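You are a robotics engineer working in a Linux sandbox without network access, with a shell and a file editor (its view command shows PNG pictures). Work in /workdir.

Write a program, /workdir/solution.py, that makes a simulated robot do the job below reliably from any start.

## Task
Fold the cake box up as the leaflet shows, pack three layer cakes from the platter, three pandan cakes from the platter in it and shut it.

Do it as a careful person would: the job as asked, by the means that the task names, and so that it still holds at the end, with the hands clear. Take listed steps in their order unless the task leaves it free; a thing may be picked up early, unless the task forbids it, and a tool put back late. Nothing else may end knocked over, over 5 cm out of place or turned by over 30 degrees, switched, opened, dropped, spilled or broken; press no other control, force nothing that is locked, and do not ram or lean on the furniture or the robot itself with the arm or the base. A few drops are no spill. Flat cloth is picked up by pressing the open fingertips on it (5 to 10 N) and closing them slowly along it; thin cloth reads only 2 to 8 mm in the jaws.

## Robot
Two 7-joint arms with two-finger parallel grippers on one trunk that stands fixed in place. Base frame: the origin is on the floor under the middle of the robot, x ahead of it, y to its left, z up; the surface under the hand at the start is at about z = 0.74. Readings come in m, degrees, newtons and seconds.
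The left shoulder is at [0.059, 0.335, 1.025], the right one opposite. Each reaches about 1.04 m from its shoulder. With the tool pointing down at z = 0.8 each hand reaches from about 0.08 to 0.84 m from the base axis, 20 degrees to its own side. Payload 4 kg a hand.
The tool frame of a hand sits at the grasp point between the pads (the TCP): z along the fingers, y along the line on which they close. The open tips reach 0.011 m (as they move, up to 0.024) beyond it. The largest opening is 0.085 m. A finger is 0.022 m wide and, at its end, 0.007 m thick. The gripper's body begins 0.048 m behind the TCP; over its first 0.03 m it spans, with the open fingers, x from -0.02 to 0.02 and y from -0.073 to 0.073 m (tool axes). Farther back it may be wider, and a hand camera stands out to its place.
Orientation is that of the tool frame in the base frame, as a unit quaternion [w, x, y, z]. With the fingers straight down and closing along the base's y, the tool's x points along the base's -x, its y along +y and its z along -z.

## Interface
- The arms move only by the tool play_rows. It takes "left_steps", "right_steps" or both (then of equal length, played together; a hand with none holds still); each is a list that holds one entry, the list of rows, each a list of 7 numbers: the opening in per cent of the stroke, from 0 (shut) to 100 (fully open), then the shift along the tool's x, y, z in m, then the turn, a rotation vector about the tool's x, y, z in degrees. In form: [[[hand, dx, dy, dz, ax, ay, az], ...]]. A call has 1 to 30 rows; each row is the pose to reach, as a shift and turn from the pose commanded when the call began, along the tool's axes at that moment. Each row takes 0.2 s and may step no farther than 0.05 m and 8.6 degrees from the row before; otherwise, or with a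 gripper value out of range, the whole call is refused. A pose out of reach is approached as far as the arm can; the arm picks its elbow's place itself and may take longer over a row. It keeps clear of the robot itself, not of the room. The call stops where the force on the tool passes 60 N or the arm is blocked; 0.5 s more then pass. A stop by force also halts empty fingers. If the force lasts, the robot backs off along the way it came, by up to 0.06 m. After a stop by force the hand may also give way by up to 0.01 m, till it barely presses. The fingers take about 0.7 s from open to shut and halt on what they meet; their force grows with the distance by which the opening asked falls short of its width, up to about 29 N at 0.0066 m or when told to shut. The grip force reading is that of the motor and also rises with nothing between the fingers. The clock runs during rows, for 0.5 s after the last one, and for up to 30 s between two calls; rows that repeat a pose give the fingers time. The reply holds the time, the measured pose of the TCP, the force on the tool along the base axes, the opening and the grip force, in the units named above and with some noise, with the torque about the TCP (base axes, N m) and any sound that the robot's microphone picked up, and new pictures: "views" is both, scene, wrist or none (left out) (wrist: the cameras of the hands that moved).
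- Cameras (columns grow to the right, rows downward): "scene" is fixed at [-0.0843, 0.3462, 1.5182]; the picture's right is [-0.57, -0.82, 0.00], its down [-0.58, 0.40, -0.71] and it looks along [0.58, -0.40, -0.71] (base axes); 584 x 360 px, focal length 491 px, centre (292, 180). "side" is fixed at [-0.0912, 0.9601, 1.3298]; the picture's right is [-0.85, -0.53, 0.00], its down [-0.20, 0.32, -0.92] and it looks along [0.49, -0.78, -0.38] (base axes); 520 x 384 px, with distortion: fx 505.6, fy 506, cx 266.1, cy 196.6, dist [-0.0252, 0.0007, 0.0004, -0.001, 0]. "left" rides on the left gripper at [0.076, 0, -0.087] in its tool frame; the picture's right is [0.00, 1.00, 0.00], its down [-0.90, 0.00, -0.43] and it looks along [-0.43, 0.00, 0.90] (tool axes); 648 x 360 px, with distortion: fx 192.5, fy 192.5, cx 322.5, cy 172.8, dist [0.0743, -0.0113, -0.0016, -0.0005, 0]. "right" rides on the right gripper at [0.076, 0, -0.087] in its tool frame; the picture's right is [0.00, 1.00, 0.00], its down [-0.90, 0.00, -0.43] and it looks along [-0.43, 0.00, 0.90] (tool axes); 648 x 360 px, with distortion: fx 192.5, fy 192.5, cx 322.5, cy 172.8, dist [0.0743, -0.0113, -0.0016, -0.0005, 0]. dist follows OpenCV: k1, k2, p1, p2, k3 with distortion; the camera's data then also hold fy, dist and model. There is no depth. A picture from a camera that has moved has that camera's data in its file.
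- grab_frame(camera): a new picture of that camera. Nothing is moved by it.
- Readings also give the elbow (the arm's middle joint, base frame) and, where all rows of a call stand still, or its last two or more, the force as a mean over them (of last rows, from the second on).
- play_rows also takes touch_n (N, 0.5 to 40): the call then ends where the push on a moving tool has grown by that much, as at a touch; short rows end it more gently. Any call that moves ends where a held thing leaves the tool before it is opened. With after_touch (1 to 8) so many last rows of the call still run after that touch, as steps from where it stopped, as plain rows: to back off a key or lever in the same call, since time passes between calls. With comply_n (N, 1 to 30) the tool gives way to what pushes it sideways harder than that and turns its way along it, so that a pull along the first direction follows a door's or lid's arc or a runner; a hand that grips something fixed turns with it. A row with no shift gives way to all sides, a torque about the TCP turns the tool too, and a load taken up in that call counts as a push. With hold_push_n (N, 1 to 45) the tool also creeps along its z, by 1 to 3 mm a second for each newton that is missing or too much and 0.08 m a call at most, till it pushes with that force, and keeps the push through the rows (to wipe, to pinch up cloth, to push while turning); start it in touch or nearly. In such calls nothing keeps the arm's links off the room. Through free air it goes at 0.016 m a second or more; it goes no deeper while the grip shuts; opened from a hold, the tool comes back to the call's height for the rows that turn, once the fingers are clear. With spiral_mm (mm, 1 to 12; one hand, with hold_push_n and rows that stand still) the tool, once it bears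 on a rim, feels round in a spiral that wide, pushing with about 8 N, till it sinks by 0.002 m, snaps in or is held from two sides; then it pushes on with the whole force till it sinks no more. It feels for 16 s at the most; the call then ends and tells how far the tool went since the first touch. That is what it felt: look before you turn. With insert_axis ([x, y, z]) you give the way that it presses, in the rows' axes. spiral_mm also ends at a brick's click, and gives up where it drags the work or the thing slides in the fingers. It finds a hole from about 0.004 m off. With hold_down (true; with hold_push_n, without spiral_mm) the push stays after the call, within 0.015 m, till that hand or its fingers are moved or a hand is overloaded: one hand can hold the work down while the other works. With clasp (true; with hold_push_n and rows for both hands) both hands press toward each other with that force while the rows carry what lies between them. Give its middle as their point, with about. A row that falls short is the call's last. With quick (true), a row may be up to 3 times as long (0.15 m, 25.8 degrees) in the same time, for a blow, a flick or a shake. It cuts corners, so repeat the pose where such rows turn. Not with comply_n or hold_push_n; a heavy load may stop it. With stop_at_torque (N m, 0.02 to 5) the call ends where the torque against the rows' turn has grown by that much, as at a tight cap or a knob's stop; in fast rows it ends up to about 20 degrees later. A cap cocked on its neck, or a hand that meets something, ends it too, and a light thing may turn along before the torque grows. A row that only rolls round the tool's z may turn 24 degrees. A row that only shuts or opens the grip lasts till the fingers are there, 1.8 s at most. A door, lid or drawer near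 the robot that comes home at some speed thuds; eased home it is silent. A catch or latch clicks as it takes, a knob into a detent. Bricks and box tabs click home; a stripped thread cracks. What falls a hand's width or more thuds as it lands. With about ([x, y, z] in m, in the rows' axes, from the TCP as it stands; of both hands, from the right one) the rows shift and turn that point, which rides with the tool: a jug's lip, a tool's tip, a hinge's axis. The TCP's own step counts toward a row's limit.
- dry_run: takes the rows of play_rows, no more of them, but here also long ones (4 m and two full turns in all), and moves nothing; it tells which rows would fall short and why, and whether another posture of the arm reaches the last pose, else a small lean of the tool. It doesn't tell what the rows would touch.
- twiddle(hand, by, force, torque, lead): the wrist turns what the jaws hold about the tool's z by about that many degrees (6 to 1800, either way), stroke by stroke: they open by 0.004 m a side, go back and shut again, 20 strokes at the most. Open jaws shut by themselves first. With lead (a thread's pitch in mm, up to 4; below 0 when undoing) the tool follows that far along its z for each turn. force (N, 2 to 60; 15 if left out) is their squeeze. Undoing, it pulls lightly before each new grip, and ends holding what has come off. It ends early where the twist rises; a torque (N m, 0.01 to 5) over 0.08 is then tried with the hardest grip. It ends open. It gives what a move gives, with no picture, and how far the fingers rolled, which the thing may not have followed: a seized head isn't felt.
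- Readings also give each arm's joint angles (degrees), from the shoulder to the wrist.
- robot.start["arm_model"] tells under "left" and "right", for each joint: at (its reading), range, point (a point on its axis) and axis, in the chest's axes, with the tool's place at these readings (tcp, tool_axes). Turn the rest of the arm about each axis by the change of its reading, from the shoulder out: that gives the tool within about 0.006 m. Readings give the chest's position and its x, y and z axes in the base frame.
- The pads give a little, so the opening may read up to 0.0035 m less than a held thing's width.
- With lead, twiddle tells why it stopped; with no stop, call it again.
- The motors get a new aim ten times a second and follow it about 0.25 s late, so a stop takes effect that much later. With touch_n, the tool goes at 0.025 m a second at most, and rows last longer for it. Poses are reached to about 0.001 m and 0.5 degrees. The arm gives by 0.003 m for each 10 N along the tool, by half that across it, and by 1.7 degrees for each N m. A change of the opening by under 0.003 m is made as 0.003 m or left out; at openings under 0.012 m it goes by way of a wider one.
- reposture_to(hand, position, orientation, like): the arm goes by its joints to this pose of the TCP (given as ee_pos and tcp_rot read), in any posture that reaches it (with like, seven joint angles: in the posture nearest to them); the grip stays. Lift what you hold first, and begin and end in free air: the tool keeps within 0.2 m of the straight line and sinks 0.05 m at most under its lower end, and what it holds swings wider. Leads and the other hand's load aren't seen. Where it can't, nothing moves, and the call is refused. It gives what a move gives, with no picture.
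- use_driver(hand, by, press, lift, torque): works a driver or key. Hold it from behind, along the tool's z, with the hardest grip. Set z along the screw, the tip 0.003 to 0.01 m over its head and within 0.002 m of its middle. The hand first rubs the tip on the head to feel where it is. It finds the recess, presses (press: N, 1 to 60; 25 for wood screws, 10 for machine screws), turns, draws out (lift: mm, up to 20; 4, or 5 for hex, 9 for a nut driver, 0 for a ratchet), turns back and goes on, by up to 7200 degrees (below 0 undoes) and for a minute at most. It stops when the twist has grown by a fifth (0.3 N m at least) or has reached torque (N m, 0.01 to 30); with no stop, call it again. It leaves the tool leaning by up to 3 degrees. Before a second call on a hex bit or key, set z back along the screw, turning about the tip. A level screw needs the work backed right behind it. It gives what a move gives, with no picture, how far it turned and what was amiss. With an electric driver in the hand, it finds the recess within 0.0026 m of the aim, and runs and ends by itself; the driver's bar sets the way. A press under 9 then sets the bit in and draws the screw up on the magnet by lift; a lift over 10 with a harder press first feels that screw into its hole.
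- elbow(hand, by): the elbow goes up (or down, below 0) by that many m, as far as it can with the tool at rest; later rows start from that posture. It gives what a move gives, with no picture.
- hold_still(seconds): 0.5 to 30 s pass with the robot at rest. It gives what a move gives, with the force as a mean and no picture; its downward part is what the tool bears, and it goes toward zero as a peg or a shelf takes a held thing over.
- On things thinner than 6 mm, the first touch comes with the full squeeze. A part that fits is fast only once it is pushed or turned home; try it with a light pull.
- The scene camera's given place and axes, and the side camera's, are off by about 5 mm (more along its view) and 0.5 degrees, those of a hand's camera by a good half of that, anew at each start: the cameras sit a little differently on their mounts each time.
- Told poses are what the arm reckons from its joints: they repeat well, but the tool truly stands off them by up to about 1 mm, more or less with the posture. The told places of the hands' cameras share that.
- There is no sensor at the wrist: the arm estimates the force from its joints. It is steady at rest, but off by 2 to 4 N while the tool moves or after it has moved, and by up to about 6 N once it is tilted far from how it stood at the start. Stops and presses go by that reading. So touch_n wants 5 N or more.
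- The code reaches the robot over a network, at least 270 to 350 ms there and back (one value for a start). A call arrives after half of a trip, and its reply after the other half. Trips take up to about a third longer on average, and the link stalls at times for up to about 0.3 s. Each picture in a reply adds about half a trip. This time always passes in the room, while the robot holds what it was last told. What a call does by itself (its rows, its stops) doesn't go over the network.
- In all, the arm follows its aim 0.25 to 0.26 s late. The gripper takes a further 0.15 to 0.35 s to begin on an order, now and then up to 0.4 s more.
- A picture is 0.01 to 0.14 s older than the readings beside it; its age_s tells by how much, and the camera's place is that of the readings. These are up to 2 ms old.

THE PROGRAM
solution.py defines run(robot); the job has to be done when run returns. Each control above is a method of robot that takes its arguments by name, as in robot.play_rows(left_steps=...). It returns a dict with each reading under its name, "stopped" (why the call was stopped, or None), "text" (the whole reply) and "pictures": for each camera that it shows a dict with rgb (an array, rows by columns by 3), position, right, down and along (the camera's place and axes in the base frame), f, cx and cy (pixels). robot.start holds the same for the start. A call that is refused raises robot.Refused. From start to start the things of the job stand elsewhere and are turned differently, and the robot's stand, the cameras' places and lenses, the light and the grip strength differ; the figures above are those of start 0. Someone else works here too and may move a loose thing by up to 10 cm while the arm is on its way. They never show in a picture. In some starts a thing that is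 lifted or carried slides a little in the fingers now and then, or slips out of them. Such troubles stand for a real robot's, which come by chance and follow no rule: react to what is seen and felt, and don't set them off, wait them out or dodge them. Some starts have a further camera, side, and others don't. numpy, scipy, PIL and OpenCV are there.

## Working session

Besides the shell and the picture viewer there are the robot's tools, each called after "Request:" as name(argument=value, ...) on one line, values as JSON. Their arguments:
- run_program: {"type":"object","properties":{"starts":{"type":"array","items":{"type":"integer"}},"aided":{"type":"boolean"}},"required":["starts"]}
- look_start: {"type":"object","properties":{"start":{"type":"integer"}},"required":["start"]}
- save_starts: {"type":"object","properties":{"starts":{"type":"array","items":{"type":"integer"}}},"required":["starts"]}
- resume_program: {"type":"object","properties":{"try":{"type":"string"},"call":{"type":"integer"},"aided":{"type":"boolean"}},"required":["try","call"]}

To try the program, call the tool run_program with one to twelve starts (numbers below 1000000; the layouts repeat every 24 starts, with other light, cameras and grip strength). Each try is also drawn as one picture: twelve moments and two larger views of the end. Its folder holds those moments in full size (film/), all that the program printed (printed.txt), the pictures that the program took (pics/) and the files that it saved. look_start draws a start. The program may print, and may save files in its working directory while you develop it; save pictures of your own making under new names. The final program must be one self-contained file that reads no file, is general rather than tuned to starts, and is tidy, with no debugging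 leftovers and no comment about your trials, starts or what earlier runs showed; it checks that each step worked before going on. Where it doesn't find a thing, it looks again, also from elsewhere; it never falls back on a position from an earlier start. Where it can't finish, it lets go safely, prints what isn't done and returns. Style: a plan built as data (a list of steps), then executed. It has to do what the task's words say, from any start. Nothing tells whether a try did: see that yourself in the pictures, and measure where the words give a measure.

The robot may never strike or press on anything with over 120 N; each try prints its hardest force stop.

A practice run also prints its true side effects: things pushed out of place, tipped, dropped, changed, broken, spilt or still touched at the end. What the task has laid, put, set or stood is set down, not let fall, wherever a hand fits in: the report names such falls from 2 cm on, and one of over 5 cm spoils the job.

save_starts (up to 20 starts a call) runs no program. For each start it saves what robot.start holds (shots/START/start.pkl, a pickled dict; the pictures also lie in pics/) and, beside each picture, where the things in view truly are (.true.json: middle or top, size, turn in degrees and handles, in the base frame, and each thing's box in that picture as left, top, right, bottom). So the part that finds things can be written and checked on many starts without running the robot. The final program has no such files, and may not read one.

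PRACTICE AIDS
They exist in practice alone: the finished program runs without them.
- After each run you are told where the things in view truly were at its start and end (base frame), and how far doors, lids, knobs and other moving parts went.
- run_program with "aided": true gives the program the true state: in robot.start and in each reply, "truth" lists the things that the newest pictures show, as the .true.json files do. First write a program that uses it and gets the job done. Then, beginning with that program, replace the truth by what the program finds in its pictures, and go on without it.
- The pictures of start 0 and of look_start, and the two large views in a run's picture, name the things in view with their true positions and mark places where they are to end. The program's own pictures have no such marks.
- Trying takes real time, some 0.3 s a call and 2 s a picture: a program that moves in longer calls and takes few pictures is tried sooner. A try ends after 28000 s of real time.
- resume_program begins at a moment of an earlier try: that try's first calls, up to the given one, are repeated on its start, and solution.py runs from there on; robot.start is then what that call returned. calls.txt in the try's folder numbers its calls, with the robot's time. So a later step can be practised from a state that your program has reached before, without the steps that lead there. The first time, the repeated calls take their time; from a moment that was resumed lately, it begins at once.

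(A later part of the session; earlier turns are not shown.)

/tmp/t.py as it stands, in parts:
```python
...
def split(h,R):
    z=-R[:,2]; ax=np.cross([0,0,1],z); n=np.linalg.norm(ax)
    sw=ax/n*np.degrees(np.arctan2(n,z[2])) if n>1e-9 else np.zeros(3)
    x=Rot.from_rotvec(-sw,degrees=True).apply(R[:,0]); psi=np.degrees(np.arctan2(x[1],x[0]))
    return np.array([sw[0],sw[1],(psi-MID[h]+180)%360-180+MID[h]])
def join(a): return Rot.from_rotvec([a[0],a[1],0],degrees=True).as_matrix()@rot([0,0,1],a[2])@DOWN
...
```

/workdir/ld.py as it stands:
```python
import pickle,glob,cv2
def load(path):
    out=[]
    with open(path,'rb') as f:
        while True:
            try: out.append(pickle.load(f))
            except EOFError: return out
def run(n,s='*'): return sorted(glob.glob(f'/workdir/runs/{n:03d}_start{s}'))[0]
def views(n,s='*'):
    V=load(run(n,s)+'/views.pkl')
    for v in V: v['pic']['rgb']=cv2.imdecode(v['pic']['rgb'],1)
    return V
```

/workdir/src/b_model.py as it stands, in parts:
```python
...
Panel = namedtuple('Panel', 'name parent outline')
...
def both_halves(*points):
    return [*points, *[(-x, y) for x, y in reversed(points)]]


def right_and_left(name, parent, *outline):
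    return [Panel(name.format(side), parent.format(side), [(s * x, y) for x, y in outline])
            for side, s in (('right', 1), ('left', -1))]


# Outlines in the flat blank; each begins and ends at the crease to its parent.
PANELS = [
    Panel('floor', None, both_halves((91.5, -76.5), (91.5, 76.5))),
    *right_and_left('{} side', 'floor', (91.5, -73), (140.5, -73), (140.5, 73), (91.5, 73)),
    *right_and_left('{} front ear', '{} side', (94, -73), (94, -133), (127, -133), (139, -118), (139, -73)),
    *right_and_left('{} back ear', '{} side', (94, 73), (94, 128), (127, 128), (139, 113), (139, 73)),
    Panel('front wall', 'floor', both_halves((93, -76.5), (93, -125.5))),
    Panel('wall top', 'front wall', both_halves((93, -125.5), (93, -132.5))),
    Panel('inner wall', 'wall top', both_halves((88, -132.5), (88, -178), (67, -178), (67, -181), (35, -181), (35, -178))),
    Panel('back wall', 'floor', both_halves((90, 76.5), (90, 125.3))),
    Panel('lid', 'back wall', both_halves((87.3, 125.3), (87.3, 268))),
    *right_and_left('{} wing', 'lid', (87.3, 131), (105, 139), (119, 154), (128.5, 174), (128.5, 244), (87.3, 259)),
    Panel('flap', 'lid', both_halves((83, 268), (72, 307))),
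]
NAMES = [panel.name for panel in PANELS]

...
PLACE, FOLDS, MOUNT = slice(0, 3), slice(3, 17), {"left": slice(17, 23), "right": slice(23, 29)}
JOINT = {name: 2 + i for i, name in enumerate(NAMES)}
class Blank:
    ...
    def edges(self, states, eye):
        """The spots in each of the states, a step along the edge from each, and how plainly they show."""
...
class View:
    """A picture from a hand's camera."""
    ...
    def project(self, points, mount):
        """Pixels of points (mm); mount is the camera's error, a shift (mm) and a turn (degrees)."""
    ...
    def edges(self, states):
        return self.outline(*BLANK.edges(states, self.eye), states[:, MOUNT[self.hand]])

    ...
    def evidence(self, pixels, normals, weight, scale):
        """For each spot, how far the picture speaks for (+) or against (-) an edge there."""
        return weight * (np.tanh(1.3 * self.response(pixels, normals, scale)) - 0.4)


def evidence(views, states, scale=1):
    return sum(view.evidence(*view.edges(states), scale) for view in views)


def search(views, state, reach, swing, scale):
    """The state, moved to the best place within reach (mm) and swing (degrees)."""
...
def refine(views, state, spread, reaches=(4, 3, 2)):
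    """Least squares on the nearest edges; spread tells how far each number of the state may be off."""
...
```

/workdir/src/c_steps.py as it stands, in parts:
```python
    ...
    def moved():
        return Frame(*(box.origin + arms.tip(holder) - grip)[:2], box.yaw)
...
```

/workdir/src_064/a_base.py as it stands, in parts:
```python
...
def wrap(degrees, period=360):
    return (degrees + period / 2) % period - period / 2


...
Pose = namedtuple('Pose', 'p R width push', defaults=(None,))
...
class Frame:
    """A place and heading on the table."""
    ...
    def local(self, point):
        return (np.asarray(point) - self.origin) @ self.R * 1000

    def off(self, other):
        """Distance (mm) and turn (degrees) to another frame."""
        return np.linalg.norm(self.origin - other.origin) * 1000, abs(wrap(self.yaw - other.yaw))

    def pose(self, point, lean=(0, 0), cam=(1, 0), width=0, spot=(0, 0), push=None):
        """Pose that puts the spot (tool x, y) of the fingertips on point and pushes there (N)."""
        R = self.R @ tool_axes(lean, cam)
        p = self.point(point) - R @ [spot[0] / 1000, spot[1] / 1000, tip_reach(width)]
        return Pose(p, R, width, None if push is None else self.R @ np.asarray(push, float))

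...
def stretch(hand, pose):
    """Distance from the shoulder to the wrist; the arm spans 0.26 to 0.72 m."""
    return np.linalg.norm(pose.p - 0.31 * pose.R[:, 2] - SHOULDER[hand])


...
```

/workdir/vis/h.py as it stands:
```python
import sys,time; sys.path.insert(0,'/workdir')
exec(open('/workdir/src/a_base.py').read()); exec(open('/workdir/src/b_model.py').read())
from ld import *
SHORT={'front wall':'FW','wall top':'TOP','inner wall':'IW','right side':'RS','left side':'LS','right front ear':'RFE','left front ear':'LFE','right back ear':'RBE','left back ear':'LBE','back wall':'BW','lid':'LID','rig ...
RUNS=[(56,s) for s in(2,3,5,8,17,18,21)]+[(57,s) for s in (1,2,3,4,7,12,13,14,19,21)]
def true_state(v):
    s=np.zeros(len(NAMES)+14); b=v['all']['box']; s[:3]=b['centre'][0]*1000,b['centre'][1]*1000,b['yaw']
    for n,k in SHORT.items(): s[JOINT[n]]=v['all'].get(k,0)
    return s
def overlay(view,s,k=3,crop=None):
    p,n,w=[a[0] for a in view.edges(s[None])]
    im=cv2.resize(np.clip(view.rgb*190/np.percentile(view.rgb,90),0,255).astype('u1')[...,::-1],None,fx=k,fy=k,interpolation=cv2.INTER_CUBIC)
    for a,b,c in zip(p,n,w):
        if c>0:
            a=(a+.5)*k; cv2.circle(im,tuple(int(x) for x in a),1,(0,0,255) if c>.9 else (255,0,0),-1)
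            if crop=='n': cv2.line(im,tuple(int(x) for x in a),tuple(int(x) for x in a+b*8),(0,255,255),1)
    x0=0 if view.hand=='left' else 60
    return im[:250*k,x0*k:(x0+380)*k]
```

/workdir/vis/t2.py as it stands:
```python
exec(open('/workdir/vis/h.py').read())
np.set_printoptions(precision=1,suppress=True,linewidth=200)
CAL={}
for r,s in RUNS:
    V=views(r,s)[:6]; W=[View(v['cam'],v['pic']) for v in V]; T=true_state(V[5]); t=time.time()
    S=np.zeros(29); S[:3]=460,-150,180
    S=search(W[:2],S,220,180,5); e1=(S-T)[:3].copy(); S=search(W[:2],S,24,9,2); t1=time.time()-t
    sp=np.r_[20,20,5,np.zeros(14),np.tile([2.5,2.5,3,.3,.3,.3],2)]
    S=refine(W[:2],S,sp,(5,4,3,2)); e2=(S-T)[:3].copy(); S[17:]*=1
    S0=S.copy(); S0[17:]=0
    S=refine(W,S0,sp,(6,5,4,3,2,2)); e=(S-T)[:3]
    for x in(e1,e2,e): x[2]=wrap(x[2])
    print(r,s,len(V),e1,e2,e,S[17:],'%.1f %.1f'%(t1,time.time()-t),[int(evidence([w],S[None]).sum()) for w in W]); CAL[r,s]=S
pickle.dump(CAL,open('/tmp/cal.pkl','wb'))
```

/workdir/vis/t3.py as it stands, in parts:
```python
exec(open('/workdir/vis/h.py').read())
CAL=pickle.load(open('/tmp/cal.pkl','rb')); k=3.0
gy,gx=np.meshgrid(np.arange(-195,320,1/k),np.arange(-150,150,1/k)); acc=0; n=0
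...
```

View /tmp/m.png

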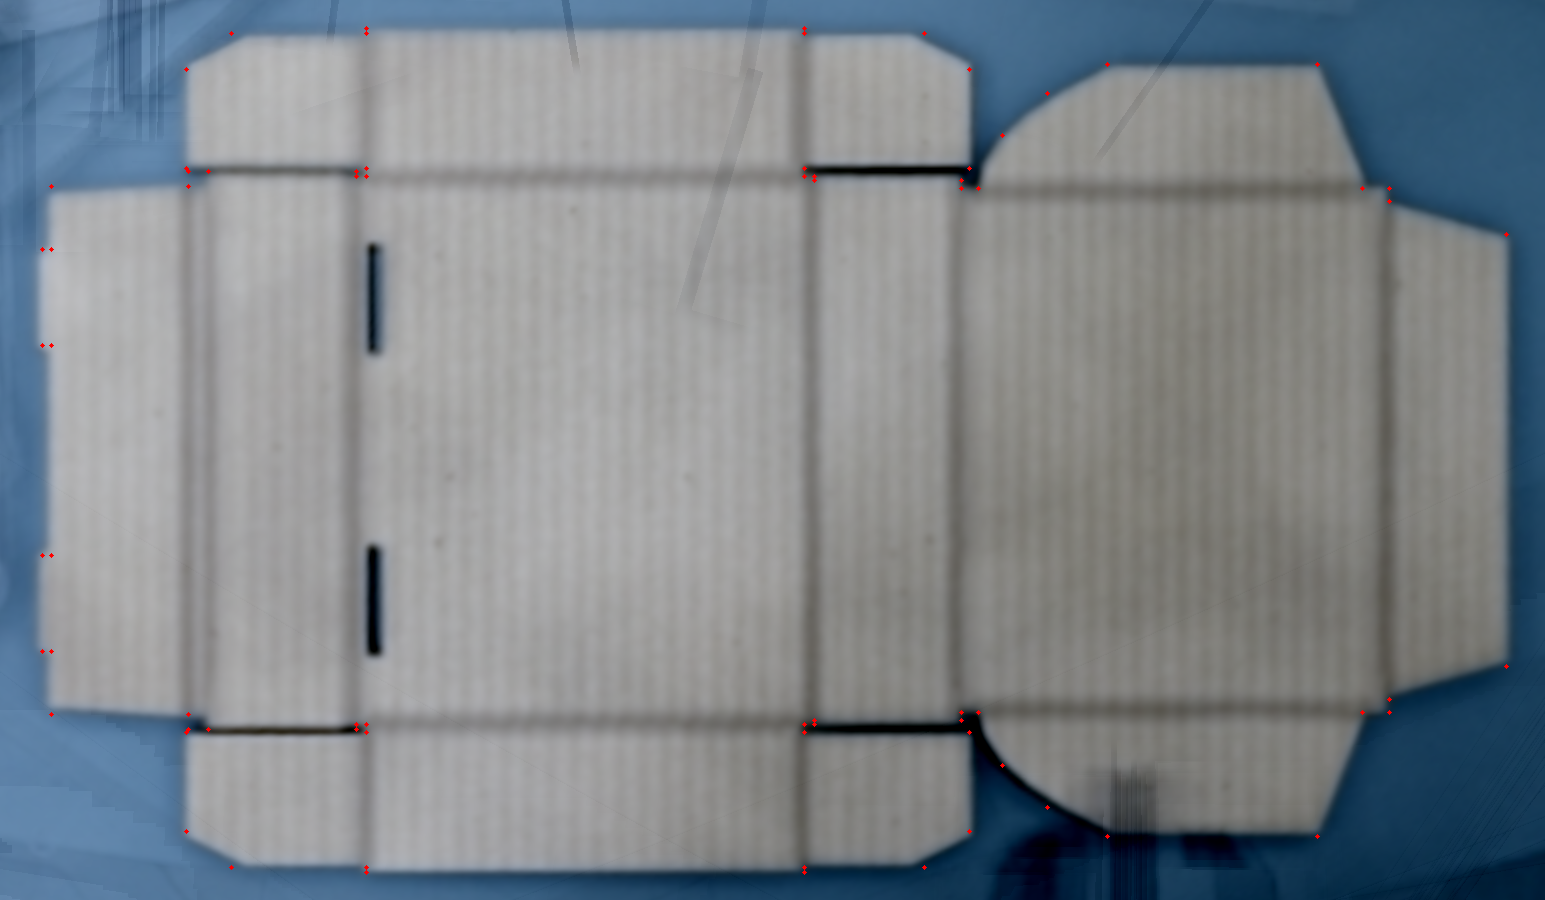

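```bash
cd /workdir; python3 - <<'E'
s=open('src/b_model.py').read()
i=s.index("PANELS = ["); j=s.index("NAMES = ")
s=s[:i]+'''PANELS = [
    Panel('floor', None, both_halves((91.5, -76.5), (91.5, 76.5))),
    *right_and_left('{} side', 'floor', (91.5, -73), (140.5, -73), (140.5, 73), (91.5, 73)),
    *right_and_left('{} front ear', '{} side', (94.5, -73), (94.5, -132), (127.5, -132), (138.5, -113), (138.5, -73)),
    *right_and_left('{} back ear', '{} side', (94.5, 73), (94.5, 129.5), (127.5, 129.5), (138.5, 110), (138.5, 73)),
    Panel('front wall', 'floor', both_halves((92.5, -76.5), (92.5, -125.3))),
    Panel('wall top', 'front wall', both_halves((88.5, -125.3), (88.5, -132.3))),
    Panel('inner wall', 'wall top', both_halves((88.5, -132.3), (85.5, -178), (67, -178), (67, -181), (35, -181), (35, -178))),
    Panel('back wall', 'floor', both_halves((91, 76.5), (91, 125.3))),
    Panel('lid', 'back wall', both_halves((87.3, 125.3), (87.3, 268.5))),
    *right_and_left('{} wing', 'lid', (87.3, 132), (96, 134.5), (106, 141), (118, 155), (128.3, 176), (128.3, 246), (87.3, 261)),
    Panel('flap', 'lid', both_halves((82.5, 268.5), (71.5, 308.5))),
]
'''+s[j:]
s+='''

def with_folds(state, **folds):
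    """Copies of the state, one for each set of the given folds."""
    states = np.tile(state, (len(next(iter(folds.values()))), 1))
    for name, angles in folds.items():
        states[:, JOINT[name]] = angles
    return states


def front_folds(state):
    wall, rolled = np.mgrid[0:96:6, 0:190:7].reshape(2, -1)
    top = np.interp(rolled, (0, 110, 180), (0, 12, 90))
    return with_folds(state, **{'front wall': wall, 'wall top': top, 'inner wall': rolled - top})


def lid_folds(state):
    wall, lid = np.mgrid[0:96:5, -5:106:3].reshape(2, -1)
    return with_folds(state, **{'back wall': wall, 'lid': lid})


def single_folds(name, state):
    return with_folds(state, **{name: np.arange(-60 if 'ear' in name else 0, 130, 2.5)})


FOLD_RANGES = [*(partial(single_folds, name) for name in NAMES if name.endswith('side')),
               *(partial(single_folds, name) for name in NAMES if name.endswith('ear')), front_folds, lid_folds,
               *(partial(single_folds, name) for name in NAMES if name.endswith(('wing', 'flap')))]


def refold(views, state, scale):
    """The state, with each fold changed if another angle suits the pictures clearly better."""
    for folds in FOLD_RANGES:
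        states = np.vstack([state, folds(state)])
        score = evidence(views, states, scale).sum(1)
        score[0] += 2
        state = states[score.argmax()]
    return state
'''
open('src/b_model.py','w').write(s)
E
cat >> vis/h.py <<'E'
np.set_printoptions(precision=1,suppress=True,linewidth=220)
def exact_state(v):
    s=true_state(v); F=Frame(s[0]/1000,s[1]/1000,s[2]); P=[];Q=[]
    for t in v['truth']:
        if 'pivot' in t:
            n=t['name'][9:]
            q={'front wall':(0,-76.5),'back wall':(0,76.5),'right side':(91.5,0),'left side':(-91.5,0)}.get(n)
            if abs(s[JOINT['back wall']])<1 and abs(s[JOINT['lid']])<1: q=q or {'lid':(0,125.3),'lid flap':(0,268.3)}.get(n)
            if abs(s[JOINT['front wall']])<1: q=q or {'wall top':(0,-125.3)}.get(n)
            if q: P.append(q); Q.append(F.local(t['pivot'])[:2])
    if len(P)>=3:
        P=np.array(P+[(0,0)]);Q=np.array(Q+[(0,0)]); p=P-P.mean(0);q=Q-Q.mean(0)
        s[2]+=np.degrees(np.arctan2((p[:,0]*q[:,1]-p[:,1]*q[:,0]).sum(),(p*q).sum()))
    return s
E
sed -i 's/T=true_state(V\[5\])/T=exact_state(V[1])/' vis/t2.py; python3 vis/t2.py | cut -c1-150
```

```text
56 2 6 [-11.   -9.    1.7] [-0.4  2.7 -0. ] [-0.4  0.1 -0.3] [-0.5 -2.7  0.8  0.2 -0.1  0.3 -0.3  0.6  4.6 -0.2 -0.   0.3] 0.8 1.1 [33, 48, 20, 34, 48
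56 3 6 [ 0.  -7.  -3.4] [ 0.2  1.9 -0.2] [-0.3  0.5 -0.2] [-2.6  0.5  0.3 -0.1  0.4 -0.1  1.6 -1.5 -2.2  0.1 -0.   0. ] 0.7 1.0 [45, 53, 24, 34, 52, 5
56 5 6 [-4.   9.   2.9] [ 0.4 -1.8 -0.1] [ 1.4 -0.  -0.1] [ 1.8 -0.3 -1.2  0.3 -0.   0.   2.2 -0.1  5.2 -0.1  0.   0.1] 0.8 1.1 [58, 53, 30, 36, 63, 5
56 8 6 [-5.   2.   0.1] [ 1.   0.3 -0.1] [-0.2 -1.3 -0.4] [-2.4 -0.4  7.7 -0.1  0.   0.1  2.7 -3.4 -1.8  0.1  0.1  0.4] 0.8 1.1 [42, 58, 12, 37, 59, 6
56 17 6 [ 3. -9.  0.] [-3.5  4.2 -0.2] [ 0.2 -0.4 -0.3] [-2.9  0.2  1.  -0.   0.1 -0.3 -1.2  0.8  4.3 -0.2 -0.3  0.2] 0.8 1.1 [17, 60, -1, 38, 51, 56]
56 18 6 [ 2.  -1.   1.2] [1.5 2.8 0.1] [-1.2  1.5 -0.2] [ 2.   0.2 -5.1 -0.   0.1  0.1 -1.6 -1.9 -5.2 -0.1 -0.3  0.4] 0.8 1.2 [29, 47, 19, 37, 51, 53]
56 21 6 [  1.  -11.   -2.7] [-1.   1.7 -0. ] [-0.3 -1.3 -0. ] [-0.6 -0.5  3.1 -0.2  0.1 -0.1 -1.4 -1.5  0.4 -0.1  0.2  0. ] 0.8 1.2 [33, 60, 19, 37, 5
57 1 6 [ 1.   4.  -2.3] [-1.6  0.4 -0. ] [0.2 0.3 0.2] [-2.2  0.3  1.8 -0.3  0.2 -0.2  0.7 -0.3  4.1  0.   0.2 -0.1] 0.9 1.3 [47, 56, 29, 36, 67, 54]
57 2 6 [-11.   -9.    1.7] [-0.5  2.3 -0.1] [-0.3  0.1 -0.3] [-0.4 -3.1  0.9  0.2 -0.1  0.3 -0.   0.4  4.4 -0.2 -0.   0.2] 0.9 1.2 [33, 49, 20, 34, 49
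57 3 6 [ 0.  -7.  -3.4] [ 0.1  2.  -0.2] [-0.5  0.6 -0.2] [-2.7  0.7  0.2 -0.1  0.4 -0.1  1.3 -1.5 -2.3  0.1 -0.   0.1] 0.8 1.1 [44, 53, 24, 34, 53, 5
57 4 6 [-7.   5.   5.6] [-1.6  2.1  0.1] [-0.2 -1.8 -0.1] [-1.1  2.1  0.6 -0.   0.   0.2 -1.8 -0.   2.3 -0.1 -0.2  0. ] 0.8 1.1 [51, 54, 16, 38, 67, 5
57 7 6 [11.  -5.  -1.7] [-0.6  1.8  0. ] [1.2 0.3 0.1] [-0.5  1.4  0.1 -0.1 -0.3 -0.1  0.  -0.4  3.5  0.   0.  -0.2] 0.7 1.0 [48, 48, 27, 36, 56, 59]
57 12 6 [12.   7.  -3.6] [ 3.2  0.1 -0. ] [0.6 0.9 0.1] [ 0.3  0.7 -4.3  0.1  0.1 -0.2  1.3 -1.4 -5.   0.2  0.2 -0.1] 0.6 0.9 [45, 47, 29, 34, 59, 49]
57 13 6 [-1.   0.   0.3] [-4.  -1.9 -0.2] [-0.4 -0.1 -0.1] [ 2.1  1.1  1.4 -0.2  0.4  0.1  1.9  2.3  1.4 -0.2  0.   0.1] 0.8 1.1 [39, 43, 29, 31, 64, 
57 14 6 [ 7.  -3.  -1.2] [-3.2  0.7  0. ] [-0.7  0.4 -0.1] [-0.5 -0.4  5.7 -0.1 -0.   0.   1.6 -0.6  4.8 -0.1  0.2  0.1] 0.9 1.3 [33, 62, 22, 37, 59, 
57 19 6 [-4. 15. -3.] [0.4 4.4 0.1] [-1.4  1.2 -0.4] [ 0.4 -0.5 -3.9 -0.  -0.4  0.4 -1.6 -3.3  5.6 -0.  -0.1  0.5] 0.9 1.3 [46, 53, 26, 35, 57, 59]
57 21 6 [  1.  -11.   -2.7] [-0.9  1.4 -0. ] [-0.3 -1.1 -0.1] [-0.9 -0.6  3.6 -0.2  0.   0.  -1.2 -1.6  0.4 -0.2  0.1  0. ] 0.9 1.2 [33, 62, 15, 37, 5
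```

```bash
cd /workdir; cat >> src/b_model.py <<'E'


def spread(place=0, folds=0, mounts=0):
    return np.r_[place * np.array([1, 1, 0.3]), np.full(len(PANELS) - 1, folds), mounts * np.repeat([2.7, 0.3, 2.7, 0.3], 3)]


def track(views, state):
    """The state that the pictures show, beginning from the one expected."""
    state = search(views, refold(views, state, 2), 16, 6, 2)
    state = refine(views, state, spread(10, 2))
    state = refold(views, state, 1)
    return refine(views, state, spread(10, 3), (3, 2, 2))
E
cat > vis/t4.py <<'E'
exec(open('/workdir/vis/h.py').read())
CAL=pickle.load(open('/tmp/cal.pkl','rb'))
def expected(v):
    out=[]
    for h,pt,cam in(('right',(-25,185,235),(-1,0)),('left',(25,-150,235),(1,0))):
        p=Pose(*v['aim'][h]); x=p.R[:,0]*cam[0]; F=Frame(0,0,np.degrees(np.arctan2(x[1],x[0]))); o=p.p-F.pose(pt,cam=cam).p
        out.append((stretch(h,p),(*(o[:2]*1000),F.yaw)))
    return np.array(min(out)[1])
def ext(s):
    s=s.copy(); s[JOINT['inner wall']]+=s[JOINT['wall top']]; s[JOINT['wall top']]=0; s[JOINT['lid']]+=s[JOINT['back wall']]; return s
def pairs(V): return [i for i in range(4,len(V)-1) if V[i]['who']=='grab' and V[i]['cam']=='left' and V[i+1]['who']=='grab']
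if __name__=='__main__':
  part=int(sys.argv[1]); RES=[]
  for r,s in (RUNS[part::2] if len(sys.argv)<3 else [(part,int(sys.argv[2]))]):
    V=views(r,s); S=CAL[r,s].copy(); t=time.time()
    for i in pairs(V):
        W=[View(v['cam'],v['pic']) for v in V[i:i+2]]; T=exact_state(V[i+1]); X=expected(V[i]); d=X-T[:3]
        S[:3]=T[:3]+np.r_[d[:2],wrap(d[2])]; S0=S.copy()
        S=track(W,S); T[17:]=S[17:]; e=ext(S)-ext(T); ev=evidence(W,S[None]).sum(); wt=sum(w.edges(S[None])[2].sum() for w in W)
        RES.append((r,s,i,S0,S.copy(),T,V[i]['step'],ev,wt))
        bad=' '.join(f'{SHORT[n]}={ext(S)[JOINT[n]]:.0f}({ext(T)[JOINT[n]]:.0f})' for n in NAMES[1:] if abs(e[JOINT[n]])>6)
        if bad or np.abs(e[:2]).max()>2.5 or abs(e[2])>.8 or len(sys.argv)>2: print(r,s,i,V[i]['step'][:22],(S0-T)[:3],e[:3],'%.0f/%.0f T%.0f'%(ev,wt,evidence(W,T[None]).sum()),bad,flush=True)
    print(r,s,'time %.0f'%(time.time()-t),flush=True)
  pickle.dump(RES,open(f'/tmp/res{part}.pkl','wb'))
E
export OMP_NUM_THREADS=1 OPENBLAS_NUM_THREADS=1; python3 vis/t4.py 57 1
```

```text
57 1 4  [ 0.   0.  -0.3] [ 0.4 -0.6  0.2] 123/394 T122 
57 1 8 lay the blank ready [-5.  -3.1 -0.3] [ 0.4 -0.7  0.2] 105/383 T103 
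57 1 12 raise the right side [ 1.4 -0.1 -0.2] [ 0.9 -0.4  0. ] 104/386 T97 
57 1 16 fold the right side [-2. -1.  0.] [ 0.5 -1.5  0.1] 122/403 T122 
57 1 20 raise the left side [ 0.4 -2.1 -0. ] [-0.3 -1.2  0.2] 118/403 T116 
57 1 24 fold the left side [ 2.   1.  -0.3] [ 0.5 -0.4  0.2] 132/421 T124 IW=6(0)
57 1 28 fold the right back ea [-1.  -1.  -0.9] [ 0.4 -1.1  0.2] 135/423 T124 IW=7(0)
57 1 32 fold the left back ear [0.  1.  0.7] [ 0.2 -0.5  0.3] 124/417 T112 IW=7(0)
57 1 36 fold the right front e [0.  0.  0.2] [ 1.3 -0.3  0.2] 119/414 T111 IW=8(0)
57 1 40 fold the left front ea [-0.  -1.  -0.2] [ 0.5 -1.   0.2] 122/424 T113 IW=9(0)
57 1 44 raise the inner wall [1.1 0.5 0. ] [-0.1  0.1  0.4] 125/424 T115 
57 1 48 roll the wall top [ 0.   0.  -0.3] [-0.1 -1.8  0.3] 130/444 T119 
57 1 52 raise the front wall [0.3 0.2 0. ] [ 0.4 -0.6  0.4] 129/440 T114 
57 1 56 lock the front wall [2. 1. 1.] [-0.2 -1.1  0.6] 122/428 T104 IW=189(179)
57 1 59 move the tray [0.  0.9 0. ] [ 0.6 -0.9 -0. ] 118/438 T118 LFE=68(90) IW=186(179)
57 1 63 raise the right wing [ 5.6 -3.1  0. ] [ 0.6 -0.6  0.4] 127/436 T115 LFE=66(90) IW=187(179)
57 1 67 fold the right wing [0. 0. 0.] [ 0.5 -0.3  0.4] 142/458 T121 LFE=64(90) IW=187(179)
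57 1 70 move the tray [-1.  -0.1  0. ] [-0.1 -0.3  0.3] 134/454 T122 LFE=-13(90) IW=187(179)
57 1 74 raise the left wing [-0.7 -2.5  0. ] [ 0.8 -0.8 -0.2] 130/428 T118 LFE=-17(90) RBE=3(92)
57 1 78 fold the left wing [-1.  0.  0.] [-0.  -1.2 -0.2] 133/453 T121 LFE=-17(90) RBE=4(92) IW=187(179)
57 1 82 raise the flap [-0.5 -0.5  1. ] [-0.  -0.6  0.6] 132/462 T117 LFE=-17(90) RBE=2(92) IW=188(179) FL=8(32)
57 1 86 fold the flap [ 0.   0.  -0.3] [ 0.  -1.9  0.2] 141/465 T123 LFE=-17(90) RBE=4(92)
57 1 90 lift the lid [1.  0.  0.2] [0.1 0.  0. ] 138/450 T61 LFE=-17(90) IW=162(179) BW=24(-0) LID=39(0) LW=86(92)
57 1 94 pack layer cake 1 [0. 0. 0.] [ 0.2 -0.4 -0. ] 136/462 T119 LFE=-16(90) IW=189(179) BW=24(36)
57 1 98 pack layer cake 2 [0. 0. 0.] [ 0.4 -0.7 -0.1] 129/432 T120 LFE=71(90) BW=23(36)
57 1 102 pack layer cake 3 [0. 0. 0.] [ 0.2 -0.6 -0.1] 129/426 T123 LFE=70(90) BW=22(36)
57 1 106 pack pandan cake 1 [0. 0. 0.] [ 0.3 -0.  -0. ] 138/445 T120 LFE=70(90) IW=187(179)
57 1 110 pack pandan cake 2 [0. 0. 0.] [ 0.1 -0.1 -0.1] 145/439 T118 LFE=79(90) IW=162(179)
57 1 114 pack pandan cake 3 [0. 0. 0.] [ 0.3  0.1 -0.2] 138/442 T121 LFE=81(90) IW=187(179)
57 1 118 swing the lid over and [ 0. -8.  0.] [ 1.  -3.4  0.6] 154/358 T110 LFE=71(90) RBE=79(90) IW=165(179) RW=83(92) FL=105(86)
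57 1 time 76
```

```bash
cd /workdir; cat > vis/ov.py <<'E'
exec(open('/workdir/vis/h.py').read())
import glob
RES=[x for f in glob.glob('/tmp/res*.pkl') for x in load(f)[0]]
ims=[]
for a in sys.argv[1:]:
    r,s,i,*w=a.split(','); r,s,i=int(r),int(s),int(i); V=views(r,s); x=[x for x in RES if x[:3]==(r,s,i)][-1]; S=x[5] if w else x[4]
    ims.append(np.hstack([overlay(View(v['cam'],v['pic']),S,2) for v in V[i:i+2]]))
cv2.imwrite('/tmp/m.png',np.vstack(ims))
E
sed -i 's/x0=0 if view.hand==.left. else 60/x0=0 if view.hand=="left" else 70/; s/im\[:250\*k,x0\*k:(x0+380)\*k\]/im[:240*k,x0*k:(x0+380)*k]/' vis/h.py; python3 vis/ov.py 57,1,82 57,1,90 57,1,118
```

```text
(no output)
```

View /tmp/m.png

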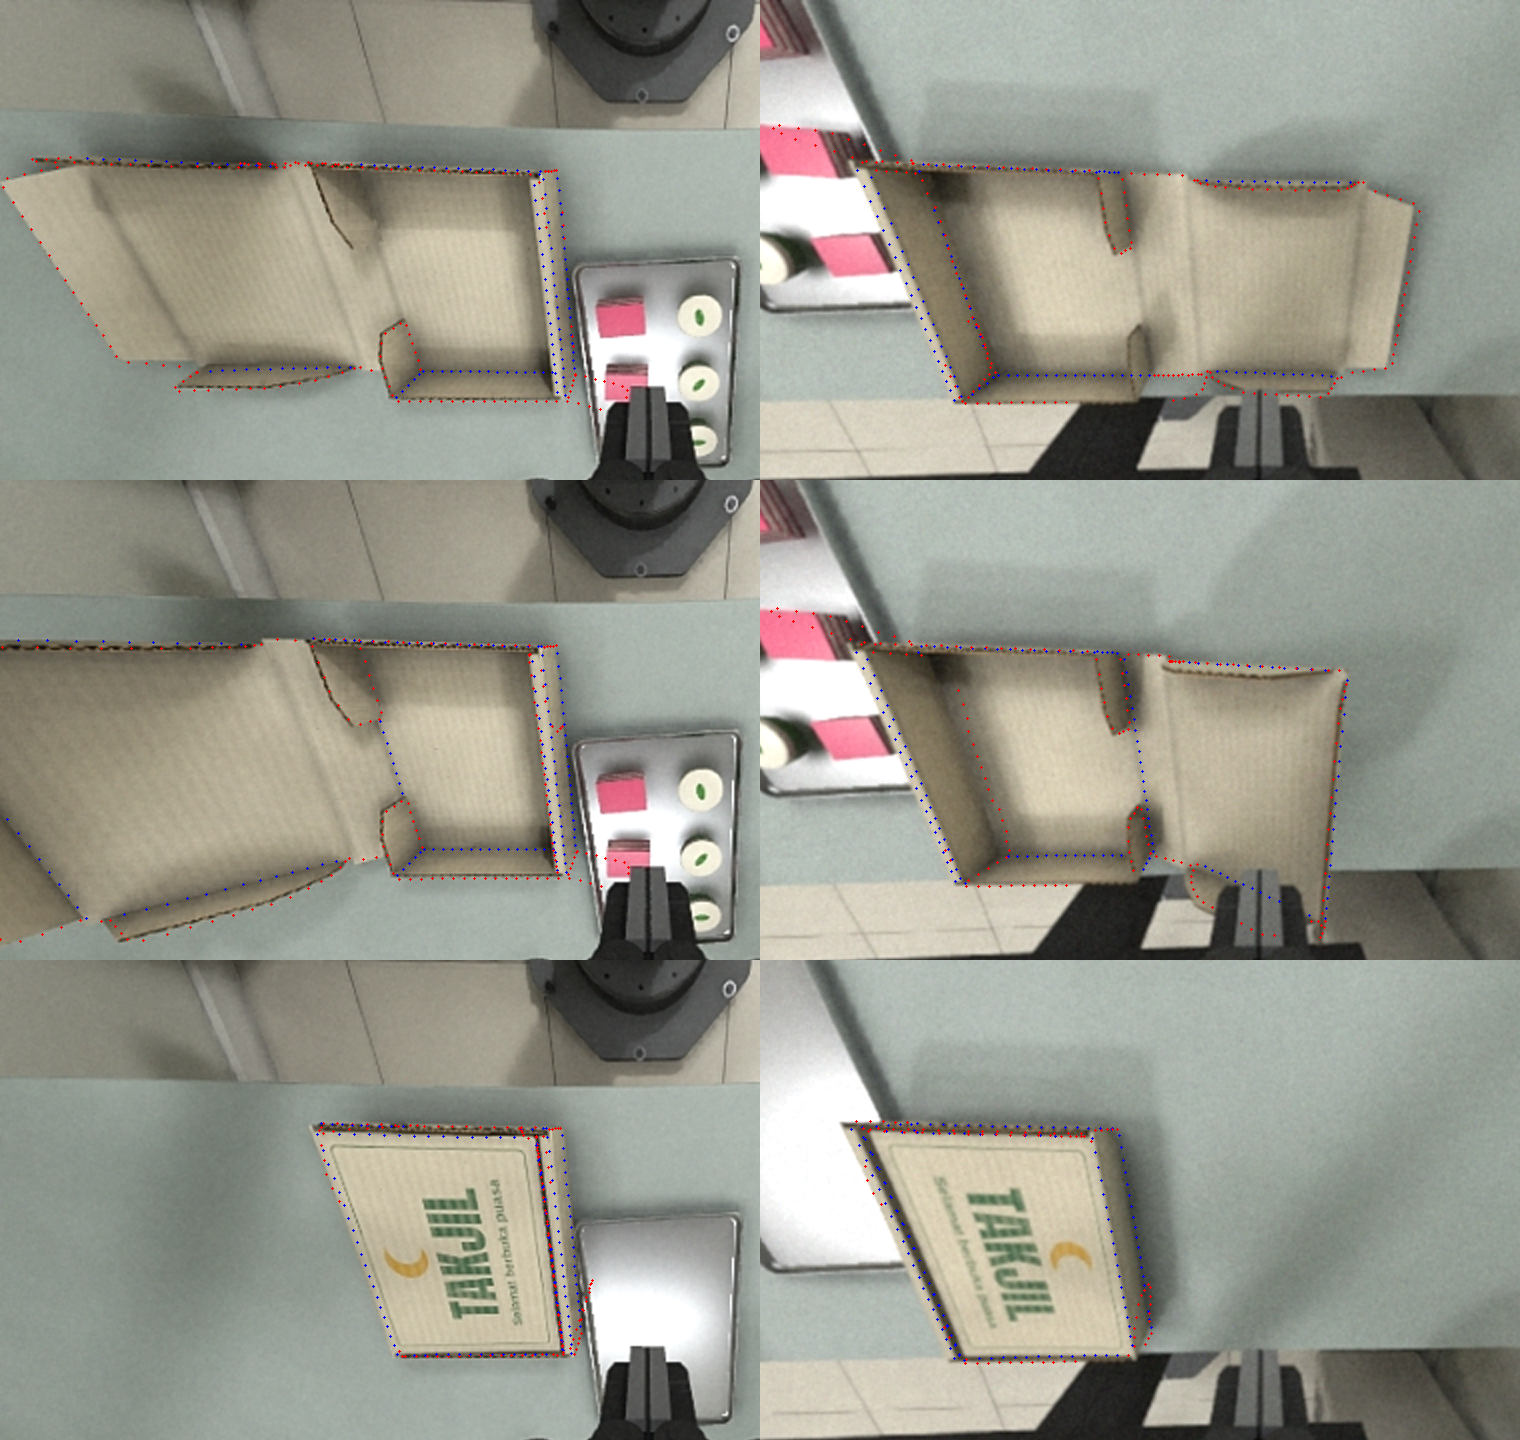

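```bash
cd /workdir; python3 - <<'E'
s=open('src/b_model.py').read()
i=s.index("def with_folds")
s=s[:i]+'''def with_folds(state, folds):
    """The state, and copies of it for each set of the given folds."""
    states = np.tile(state, (1 + len(next(iter(folds.values()))), 1))
    for name, angles in folds.items():
        states[1:, JOINT[name]] = angles
    return states


def ways_to_stand(panel):
    """The folds that a panel may have, together with those of the panels that are hinged in line with it."""
    if panel in ('front wall', 'inner wall'):
        wall, rolled = np.mgrid[0:91:5, 0:181:6].reshape(2, -1)
        top = np.interp(rolled, (0, 110, 180), (0, 12, 90))
        return {'front wall': wall, 'wall top': top, 'inner wall': rolled - top}
    if panel == 'lid':
        wall, lid = np.mgrid[0:91:6, 0:100:2].reshape(2, -1)
        return {'back wall': wall, 'lid': lid}
    return {panel: np.arange(-60 if panel.endswith('ear') else 0, 120, 2)}


def refold(views, state, panels, scale):
    """The state, with these panels standing as suits the pictures best."""
    for panel in panels:
        states = with_folds(state, ways_to_stand(panel))
        state = states[evidence(views, states, scale).argmax()]
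    return state


def spread(place, panels=(), mounts=0):
    """How far the numbers of a state may be off."""
    folds = np.zeros(len(PANELS) - 1)
    for panel in panels:
        folds[[NAMES.index(name) - 1 for name in ways_to_stand(panel)]] = 3
    return np.r_[place, place, place / 3, folds, mounts * np.repeat([2.7, 0.3, 2.7, 0.3], 3)]


def track(views, state, panels):
    """The state that the pictures show, if the box is about where it was and only these panels have moved."""
    state = search(views, refold(views, state, panels, 2), 16, 6, 2)
    state = refine(views, state, spread(10, panels))
    state = refold(views, state, panels, 1)
    return refine(views, state, spread(10, panels), (3, 2, 2))
'''
s=s.replace("return sum(view.evidence(*view.edges(states), scale) for view in views)","return sum(view.evidence(*view.edges(states), scale) for view in views).sum(1)")
open('src/b_model.py','w').write(s)
E
cat > vis/t4.py <<'E'
exec(open('/workdir/vis/h.py').read())
CAL=pickle.load(open('/tmp/cal.pkl','rb'))
def expected(v):
    out=[]
    for h,pt,cam in(('right',(-25,185,235),(-1,0)),('left',(25,-150,235),(1,0))):
        p=Pose(*v['aim'][h]); x=p.R[:,0]*cam[0]; F=Frame(0,0,np.degrees(np.arctan2(x[1],x[0]))); o=p.p-F.pose(pt,cam=cam).p
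        out.append((stretch(h,p),(*(o[:2]*1000),F.yaw)))
    return np.array(min(out)[1])
def ext(s):
    s=s.copy(); s[JOINT['inner wall']]+=s[JOINT['wall top']]; s[JOINT['wall top']]=0; s[JOINT['lid']]+=s[JOINT['back wall']]; return s
def pairs(V): return [i for i in range(4,len(V)-1) if V[i]['who']=='grab' and V[i]['cam']=='left' and V[i+1]['who']=='grab']
def panels(step):
    m=re.match(r'(raise|fold) the (.*?)( in)?$',step)
    if m:
        p=m.group(2)
        return (p,p.replace('side','front ear'),p.replace('side','back ear')) if m.group(1)=='fold' and 'side' in p else (p,)
    if step.startswith('roll'): return ('inner wall',)
    if step.startswith('lock'): return ('front wall','right side','left side')
    if step.startswith('lift'): return ('back wall',)
    if 'lid' in step: return ('lid',)
    return ()
if __name__=='__main__':
  part=int(sys.argv[1]); RES=[]
  for r,s in (RUNS[part::2] if len(sys.argv)<3 else [(part,int(sys.argv[2]))]):
    V=views(r,s); S=CAL[r,s].copy(); t=time.time(); I=pairs(V)
    for n,i in enumerate(I):
        W=[View(v['cam'],v['pic']) for v in V[i:i+2]]; T=exact_state(V[i+1]); X=expected(V[i]); d=X-T[:3]; P=panels(V[i]['step'])
        if V[i]['step'].startswith('lift') and n+1<len(I): T[JOINT['back wall']]=max(true_state(V[j])[JOINT['back wall']] for j in range(i,min(i+8,len(V))))
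        S[:3]=T[:3]+np.r_[d[:2],wrap(d[2])]; S0=S.copy()
        S=track(W,S,P); T[17:]=S[17:]; e=ext(S)-ext(T); ev=evidence(W,S[None]).sum(); wt=sum(w.edges(S[None])[2].sum() for w in W)
        N=panels(V[I[n+1]]['step']) if n+1<len(I) else (); S2=track(W,S,N) if N else S
        RES.append((r,s,i,S0,S.copy(),T,V[i]['step'],ev,wt,P,N,S2))
        names=[k for p in P for k in ways_to_stand(p)]; names2=[k for p in N for k in ways_to_stand(p)]
        bad=' '.join(f'{SHORT[n]}={ext(S)[JOINT[n]]:.0f}({ext(T)[JOINT[n]]:.0f})' for n in names if abs(e[JOINT[n]])>6)
        bad+=' '.join(f' pre {SHORT[n]}={ext(S2)[JOINT[n]]:.0f}({ext(T)[JOINT[n]]:.0f})' for n in names2 if abs((ext(S2)-ext(T))[JOINT[n]])>7)
        if bad or np.abs(e[:2]).max()>2.5 or abs(e[2])>.8: print(r,s,i,V[i]['step'][:22],(S0-T)[:3],e[:3],'%.0f/%.0f T%.0f'%(ev,wt,evidence(W,T[None]).sum()),bad,flush=True)
    print(r,s,'time %.0f'%(time.time()-t),flush=True)
  pickle.dump(RES,open(f'/tmp/res{part}.pkl','wb'))
E
rm /tmp/res*.pkl; export OMP_NUM_THREADS=1 OPENBLAS_NUM_THREADS=1; (python3 vis/t4.py 0 > /tmp/o0 &  python3 vis/t4.py 1 > /tmp/o1; wait); cat /tmp/o0 /tmp/o1 | cut -c1-170
```

```text
56 2 44 raise the inner wall [ 0.1  0.4 -0.2] [-0.9 -0.8 -0.3] 122/432 T115 IW=15(22) pre IW=12(22)
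56 2 118 shut the lid [-1. -8. -1.] [-0.2 -2.3  0.4] 105/351 T39 BW=49(70) LID=100(118) pre BW=49(70)  pre LID=100(118)
56 2 122 shut the lid [ -3. -10.  -1.] [ 0.6 -4.7  0.6] 97/351 T39 BW=51(70) LID=101(118) pre BW=49(70)  pre LID=100(118)
56 2 126 shut the lid [-4. -8. -1.] [ 0.9 -5.3  0.3] 88/350 T34 BW=52(70) LID=101(118)
56 2 time 23
56 5 64 lock the front wall [1. 2. 0.] [ 1.  -0.4 -0.2] 129/414 T118 IW=164(179)
56 5 126 shut the lid [ 1. -9.  0.] [ 2.6 -1.9  0.8] 97/262 T98 
56 5 130 shut the lid [ 1. -9. -1.] [ 1.8 -2.9  0.6] 121/303 T108 
56 5 time 17
56 17 44 raise the inner wall [ 1.2  0.  -0.4] [-0.4 -0.9  0. ] 127/422 T121 IW=11(24) pre IW=11(24)
56 17 time 16
56 21 8 lay the blank ready [62.   5.  -5.9] [44.7 -5.4  0.3] -63/400 T106 
56 21 48 raise the inner wall [1.1 0.3 0.5] [-0.2 -0.8  0.2] 123/422 T123 IW=11(24) pre IW=11(24)
56 21 60 lock the front wall [0. 0. 0.] [-1.2 -1.1 -0.2] 124/414 T103 IW=167(179)
56 21 time 10
57 2 48 raise the inner wall [ 1.4  0.4 -0.3] [-1.2 -0.4 -0.1] 120/432 T115 IW=11(23) pre IW=9(23)
57 2 60 lock the front wall [-0. -1.  0.] [-0.1 -0.7 -0.5] 116/426 T102 IW=168(179)
57 2 122 swing the lid over and [-0. -7.  0.] [-0.3 -7.2  0. ] 120/325 T107 BW=94(88)
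57 2 time 15
57 4 48 raise the inner wall [ 0.4  1.1 -0.4] [-0.4 -1.1 -0.1] 139/432 T135 IW=16(23) pre IW=14(23)
57 4 123 swing the lid over and [-0. -7.  0.] [ 0.8 -5.9  0.3] 123/312 T117 
57 4 time 16
57 12 48 raise the inner wall [ 0.8 -0.7 -0.4] [ 0.9 -0.2  0.2] 118/425 T114 IW=14(24) pre IW=14(24)
57 12 60 lock the front wall [2. 1. 1.] [ 0.9 -0.3  0.3] 123/411 T98 IW=164(179)
57 12 123 swing the lid over and [ 0. -9.  0.] [ 0.3 -4.1  0.5] 120/314 T105 
57 12 time 16
57 14 44 raise the inner wall [ 1.6  0.1 -0.4] [ 0.4  0.1 -0. ] 124/422 T121 IW=12(23) pre IW=12(23)
57 14 56 lock the front wall [ 1. -1.  0.] [ 0.1 -0.6 -0.3] 124/405 T111 IW=164(179)
57 14 118 swing the lid over and [ 0. -7.  0.] [ 0.2 -5.   0.3] 125/311 T106 
57 14 time 15
57 21 16 raise the right side [ 1.5  1.1 -0.1] [ 0.1 -0.6 -0. ] 96/390 T91 RS=34(27)
57 21 48 raise the inner wall [ 2.1 -0.5  0. ] [ 0.2 -1.1  0.2] 123/422 T121 IW=11(24) pre IW=11(24)
57 21 122 swing the lid over and [ 0. -7.  0.] [-0.6 -5.6  0.7] 119/304 T102 
57 21 time 16
56 3 60 lock the front wall [ 0. -1.  0.] [ 0.2  0.5 -0.1] 109/414 T109 IW=164(179)
56 3 time 15
56 8 20 raise the left side [ 2.1 -1.8  0.1] [ 0.1 -0.9 -0.4] 131/417 T126 LS=29(23)
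56 8 44 raise the inner wall [0.6 0.4 0. ] [ 0.2 -1.5 -0.3] 138/431 T125 IW=12(22) pre IW=12(22)
56 8 123 shut the lid [-2. -8.  0.] [ 0.3 -6.1 -0.2] 123/323 T115 
56 8 time 18
56 18 48 raise the inner wall [ 1.4 -0.   0.1] [-0.6  1.4 -0.2] 126/432 T123 IW=12(24) pre IW=12(24)
56 18 122 shut the lid [ 0. -8.  0.] [-0.8 -3.  -0. ] 126/316 T115 
56 18 time 15
57 1 56 lock the front wall [2. 1. 1.] [-0.3 -0.6  0.6] 120/404 T104 IW=163(179)
57 1 118 swing the lid over and [ 0. -8.  0.] [ 0.7 -3.7  0.8] 119/308 T110 
57 1 time 14
57 3 123 swing the lid over and [ 1. -7.  0.] [ 1.3 -4.6  0.2] 111/315 T110 
57 3 time 15
57 7 48 raise the inner wall [ 1.3 -0.5  0.3] [ 1.  -0.4  0.4] 113/422 T97 IW=15(24) pre IW=17(24)
57 7 60 lock the front wall [0. 1. 0.] [ 1.4 -0.1  0. ] 113/410 T93 IW=164(179)
57 7 125 pack pandan cake 3 [ 0. -0.  0.] [1.7 0.1 0.3] 104/407 T94  pre BW=18(36)  pre LID=50(36)
57 7 129 swing the lid over and [ 0. -8.  0.] [ 2.2 -5.9  0.9] 94/297 T100 
57 7 time 17
57 13 52 raise the inner wall [ 1.  -0.7 -0.2] [ 0.3 -0.3 -0.2] 135/429 T130 IW=14(24)
57 13 64 lock the front wall [1. 1. 0.] [-1.   0.3 -0.6] 130/413 T105 IW=164(179)
57 13 time 17
57 19 28 fold the right back ea [-1.   1.  -0.9] [-1.8  2.5 -0.2] 144/434 T117 
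57 19 44 raise the inner wall [0.5 0.  0.2] [-1.8  1.6 -0.4] 135/434 T112 IW=12(24) pre IW=12(24)
57 19 118 swing the lid over and [ 1. -8.  0.] [-0.4 -3.   0.5] 128/326 T110 
57 19 time 17
```

```bash
cd /workdir; cat > vis/ov2.py <<'E'
exec(open('/workdir/vis/h.py').read())
import glob
RES=[x for f in glob.glob('/tmp/res*.pkl') for x in load(f)[0]]
ims=[]
for a in sys.argv[1:]:
    r,s,i,*w=a.split(','); r,s,i=int(r),int(s),int(i); V=views(r,s); x=[x for x in RES if x[:3]==(r,s,i)][-1]; S=x[5] if w else x[4]; row=[]
    for v in V[i:i+2]:
        W=View(v['cam'],v['pic']); c=W.project(np.float32([[*S[:2],770]]),S[MOUNT[W.hand]])[0].astype(int); k=5
        p,n,wt=[a[0] for a in W.edges(S[None])]
        im=cv2.resize(np.clip(W.rgb*190/np.percentile(W.rgb,90),0,255).astype('u1')[...,::-1],None,fx=k,fy=k,interpolation=cv2.INTER_CUBIC)
        for a,cc in zip(p,wt):
            if cc>0: cv2.circle(im,tuple(int(x) for x in (a+.5)*k),2,(0,0,255) if cc>.9 else (255,0,0),-1)
        im=np.pad(im,((400,400),(400,400),(0,0))); row.append(im[400+(c[1]-72)*k:400+(c[1]+68)*k,400+(c[0]-80)*k:400+(c[0]+80)*k])
    ims.append(np.hstack(row))
cv2.imwrite('/tmp/m.png',np.vstack(ims))
E
python3 vis/ov2.py 57,2,122,t 57,2,60,t; grep -A22 "## lock" runs/05[5-7]*/log.txt | grep -o "^runs/[0-9a-z_]*\|click" | uniq -c | grep -c click;  for d in runs/05[67]*; do echo $d $(awk '/## lock/,/->/' $d/log.txt | grep -o click | wc -l); done
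```

```text
18
runs/056_start12 0
runs/056_start17 2
runs/056_start18 2
runs/056_start2 2
runs/056_start21 2
runs/056_start3 2
runs/056_start5 2
runs/056_start8 2
runs/057_start1 2
runs/057_start12 2
runs/057_start13 2
runs/057_start14 2
runs/057_start19 2
runs/057_start2 2
runs/057_start21 2
runs/057_start3 2
runs/057_start4 2
runs/057_start7 2
```

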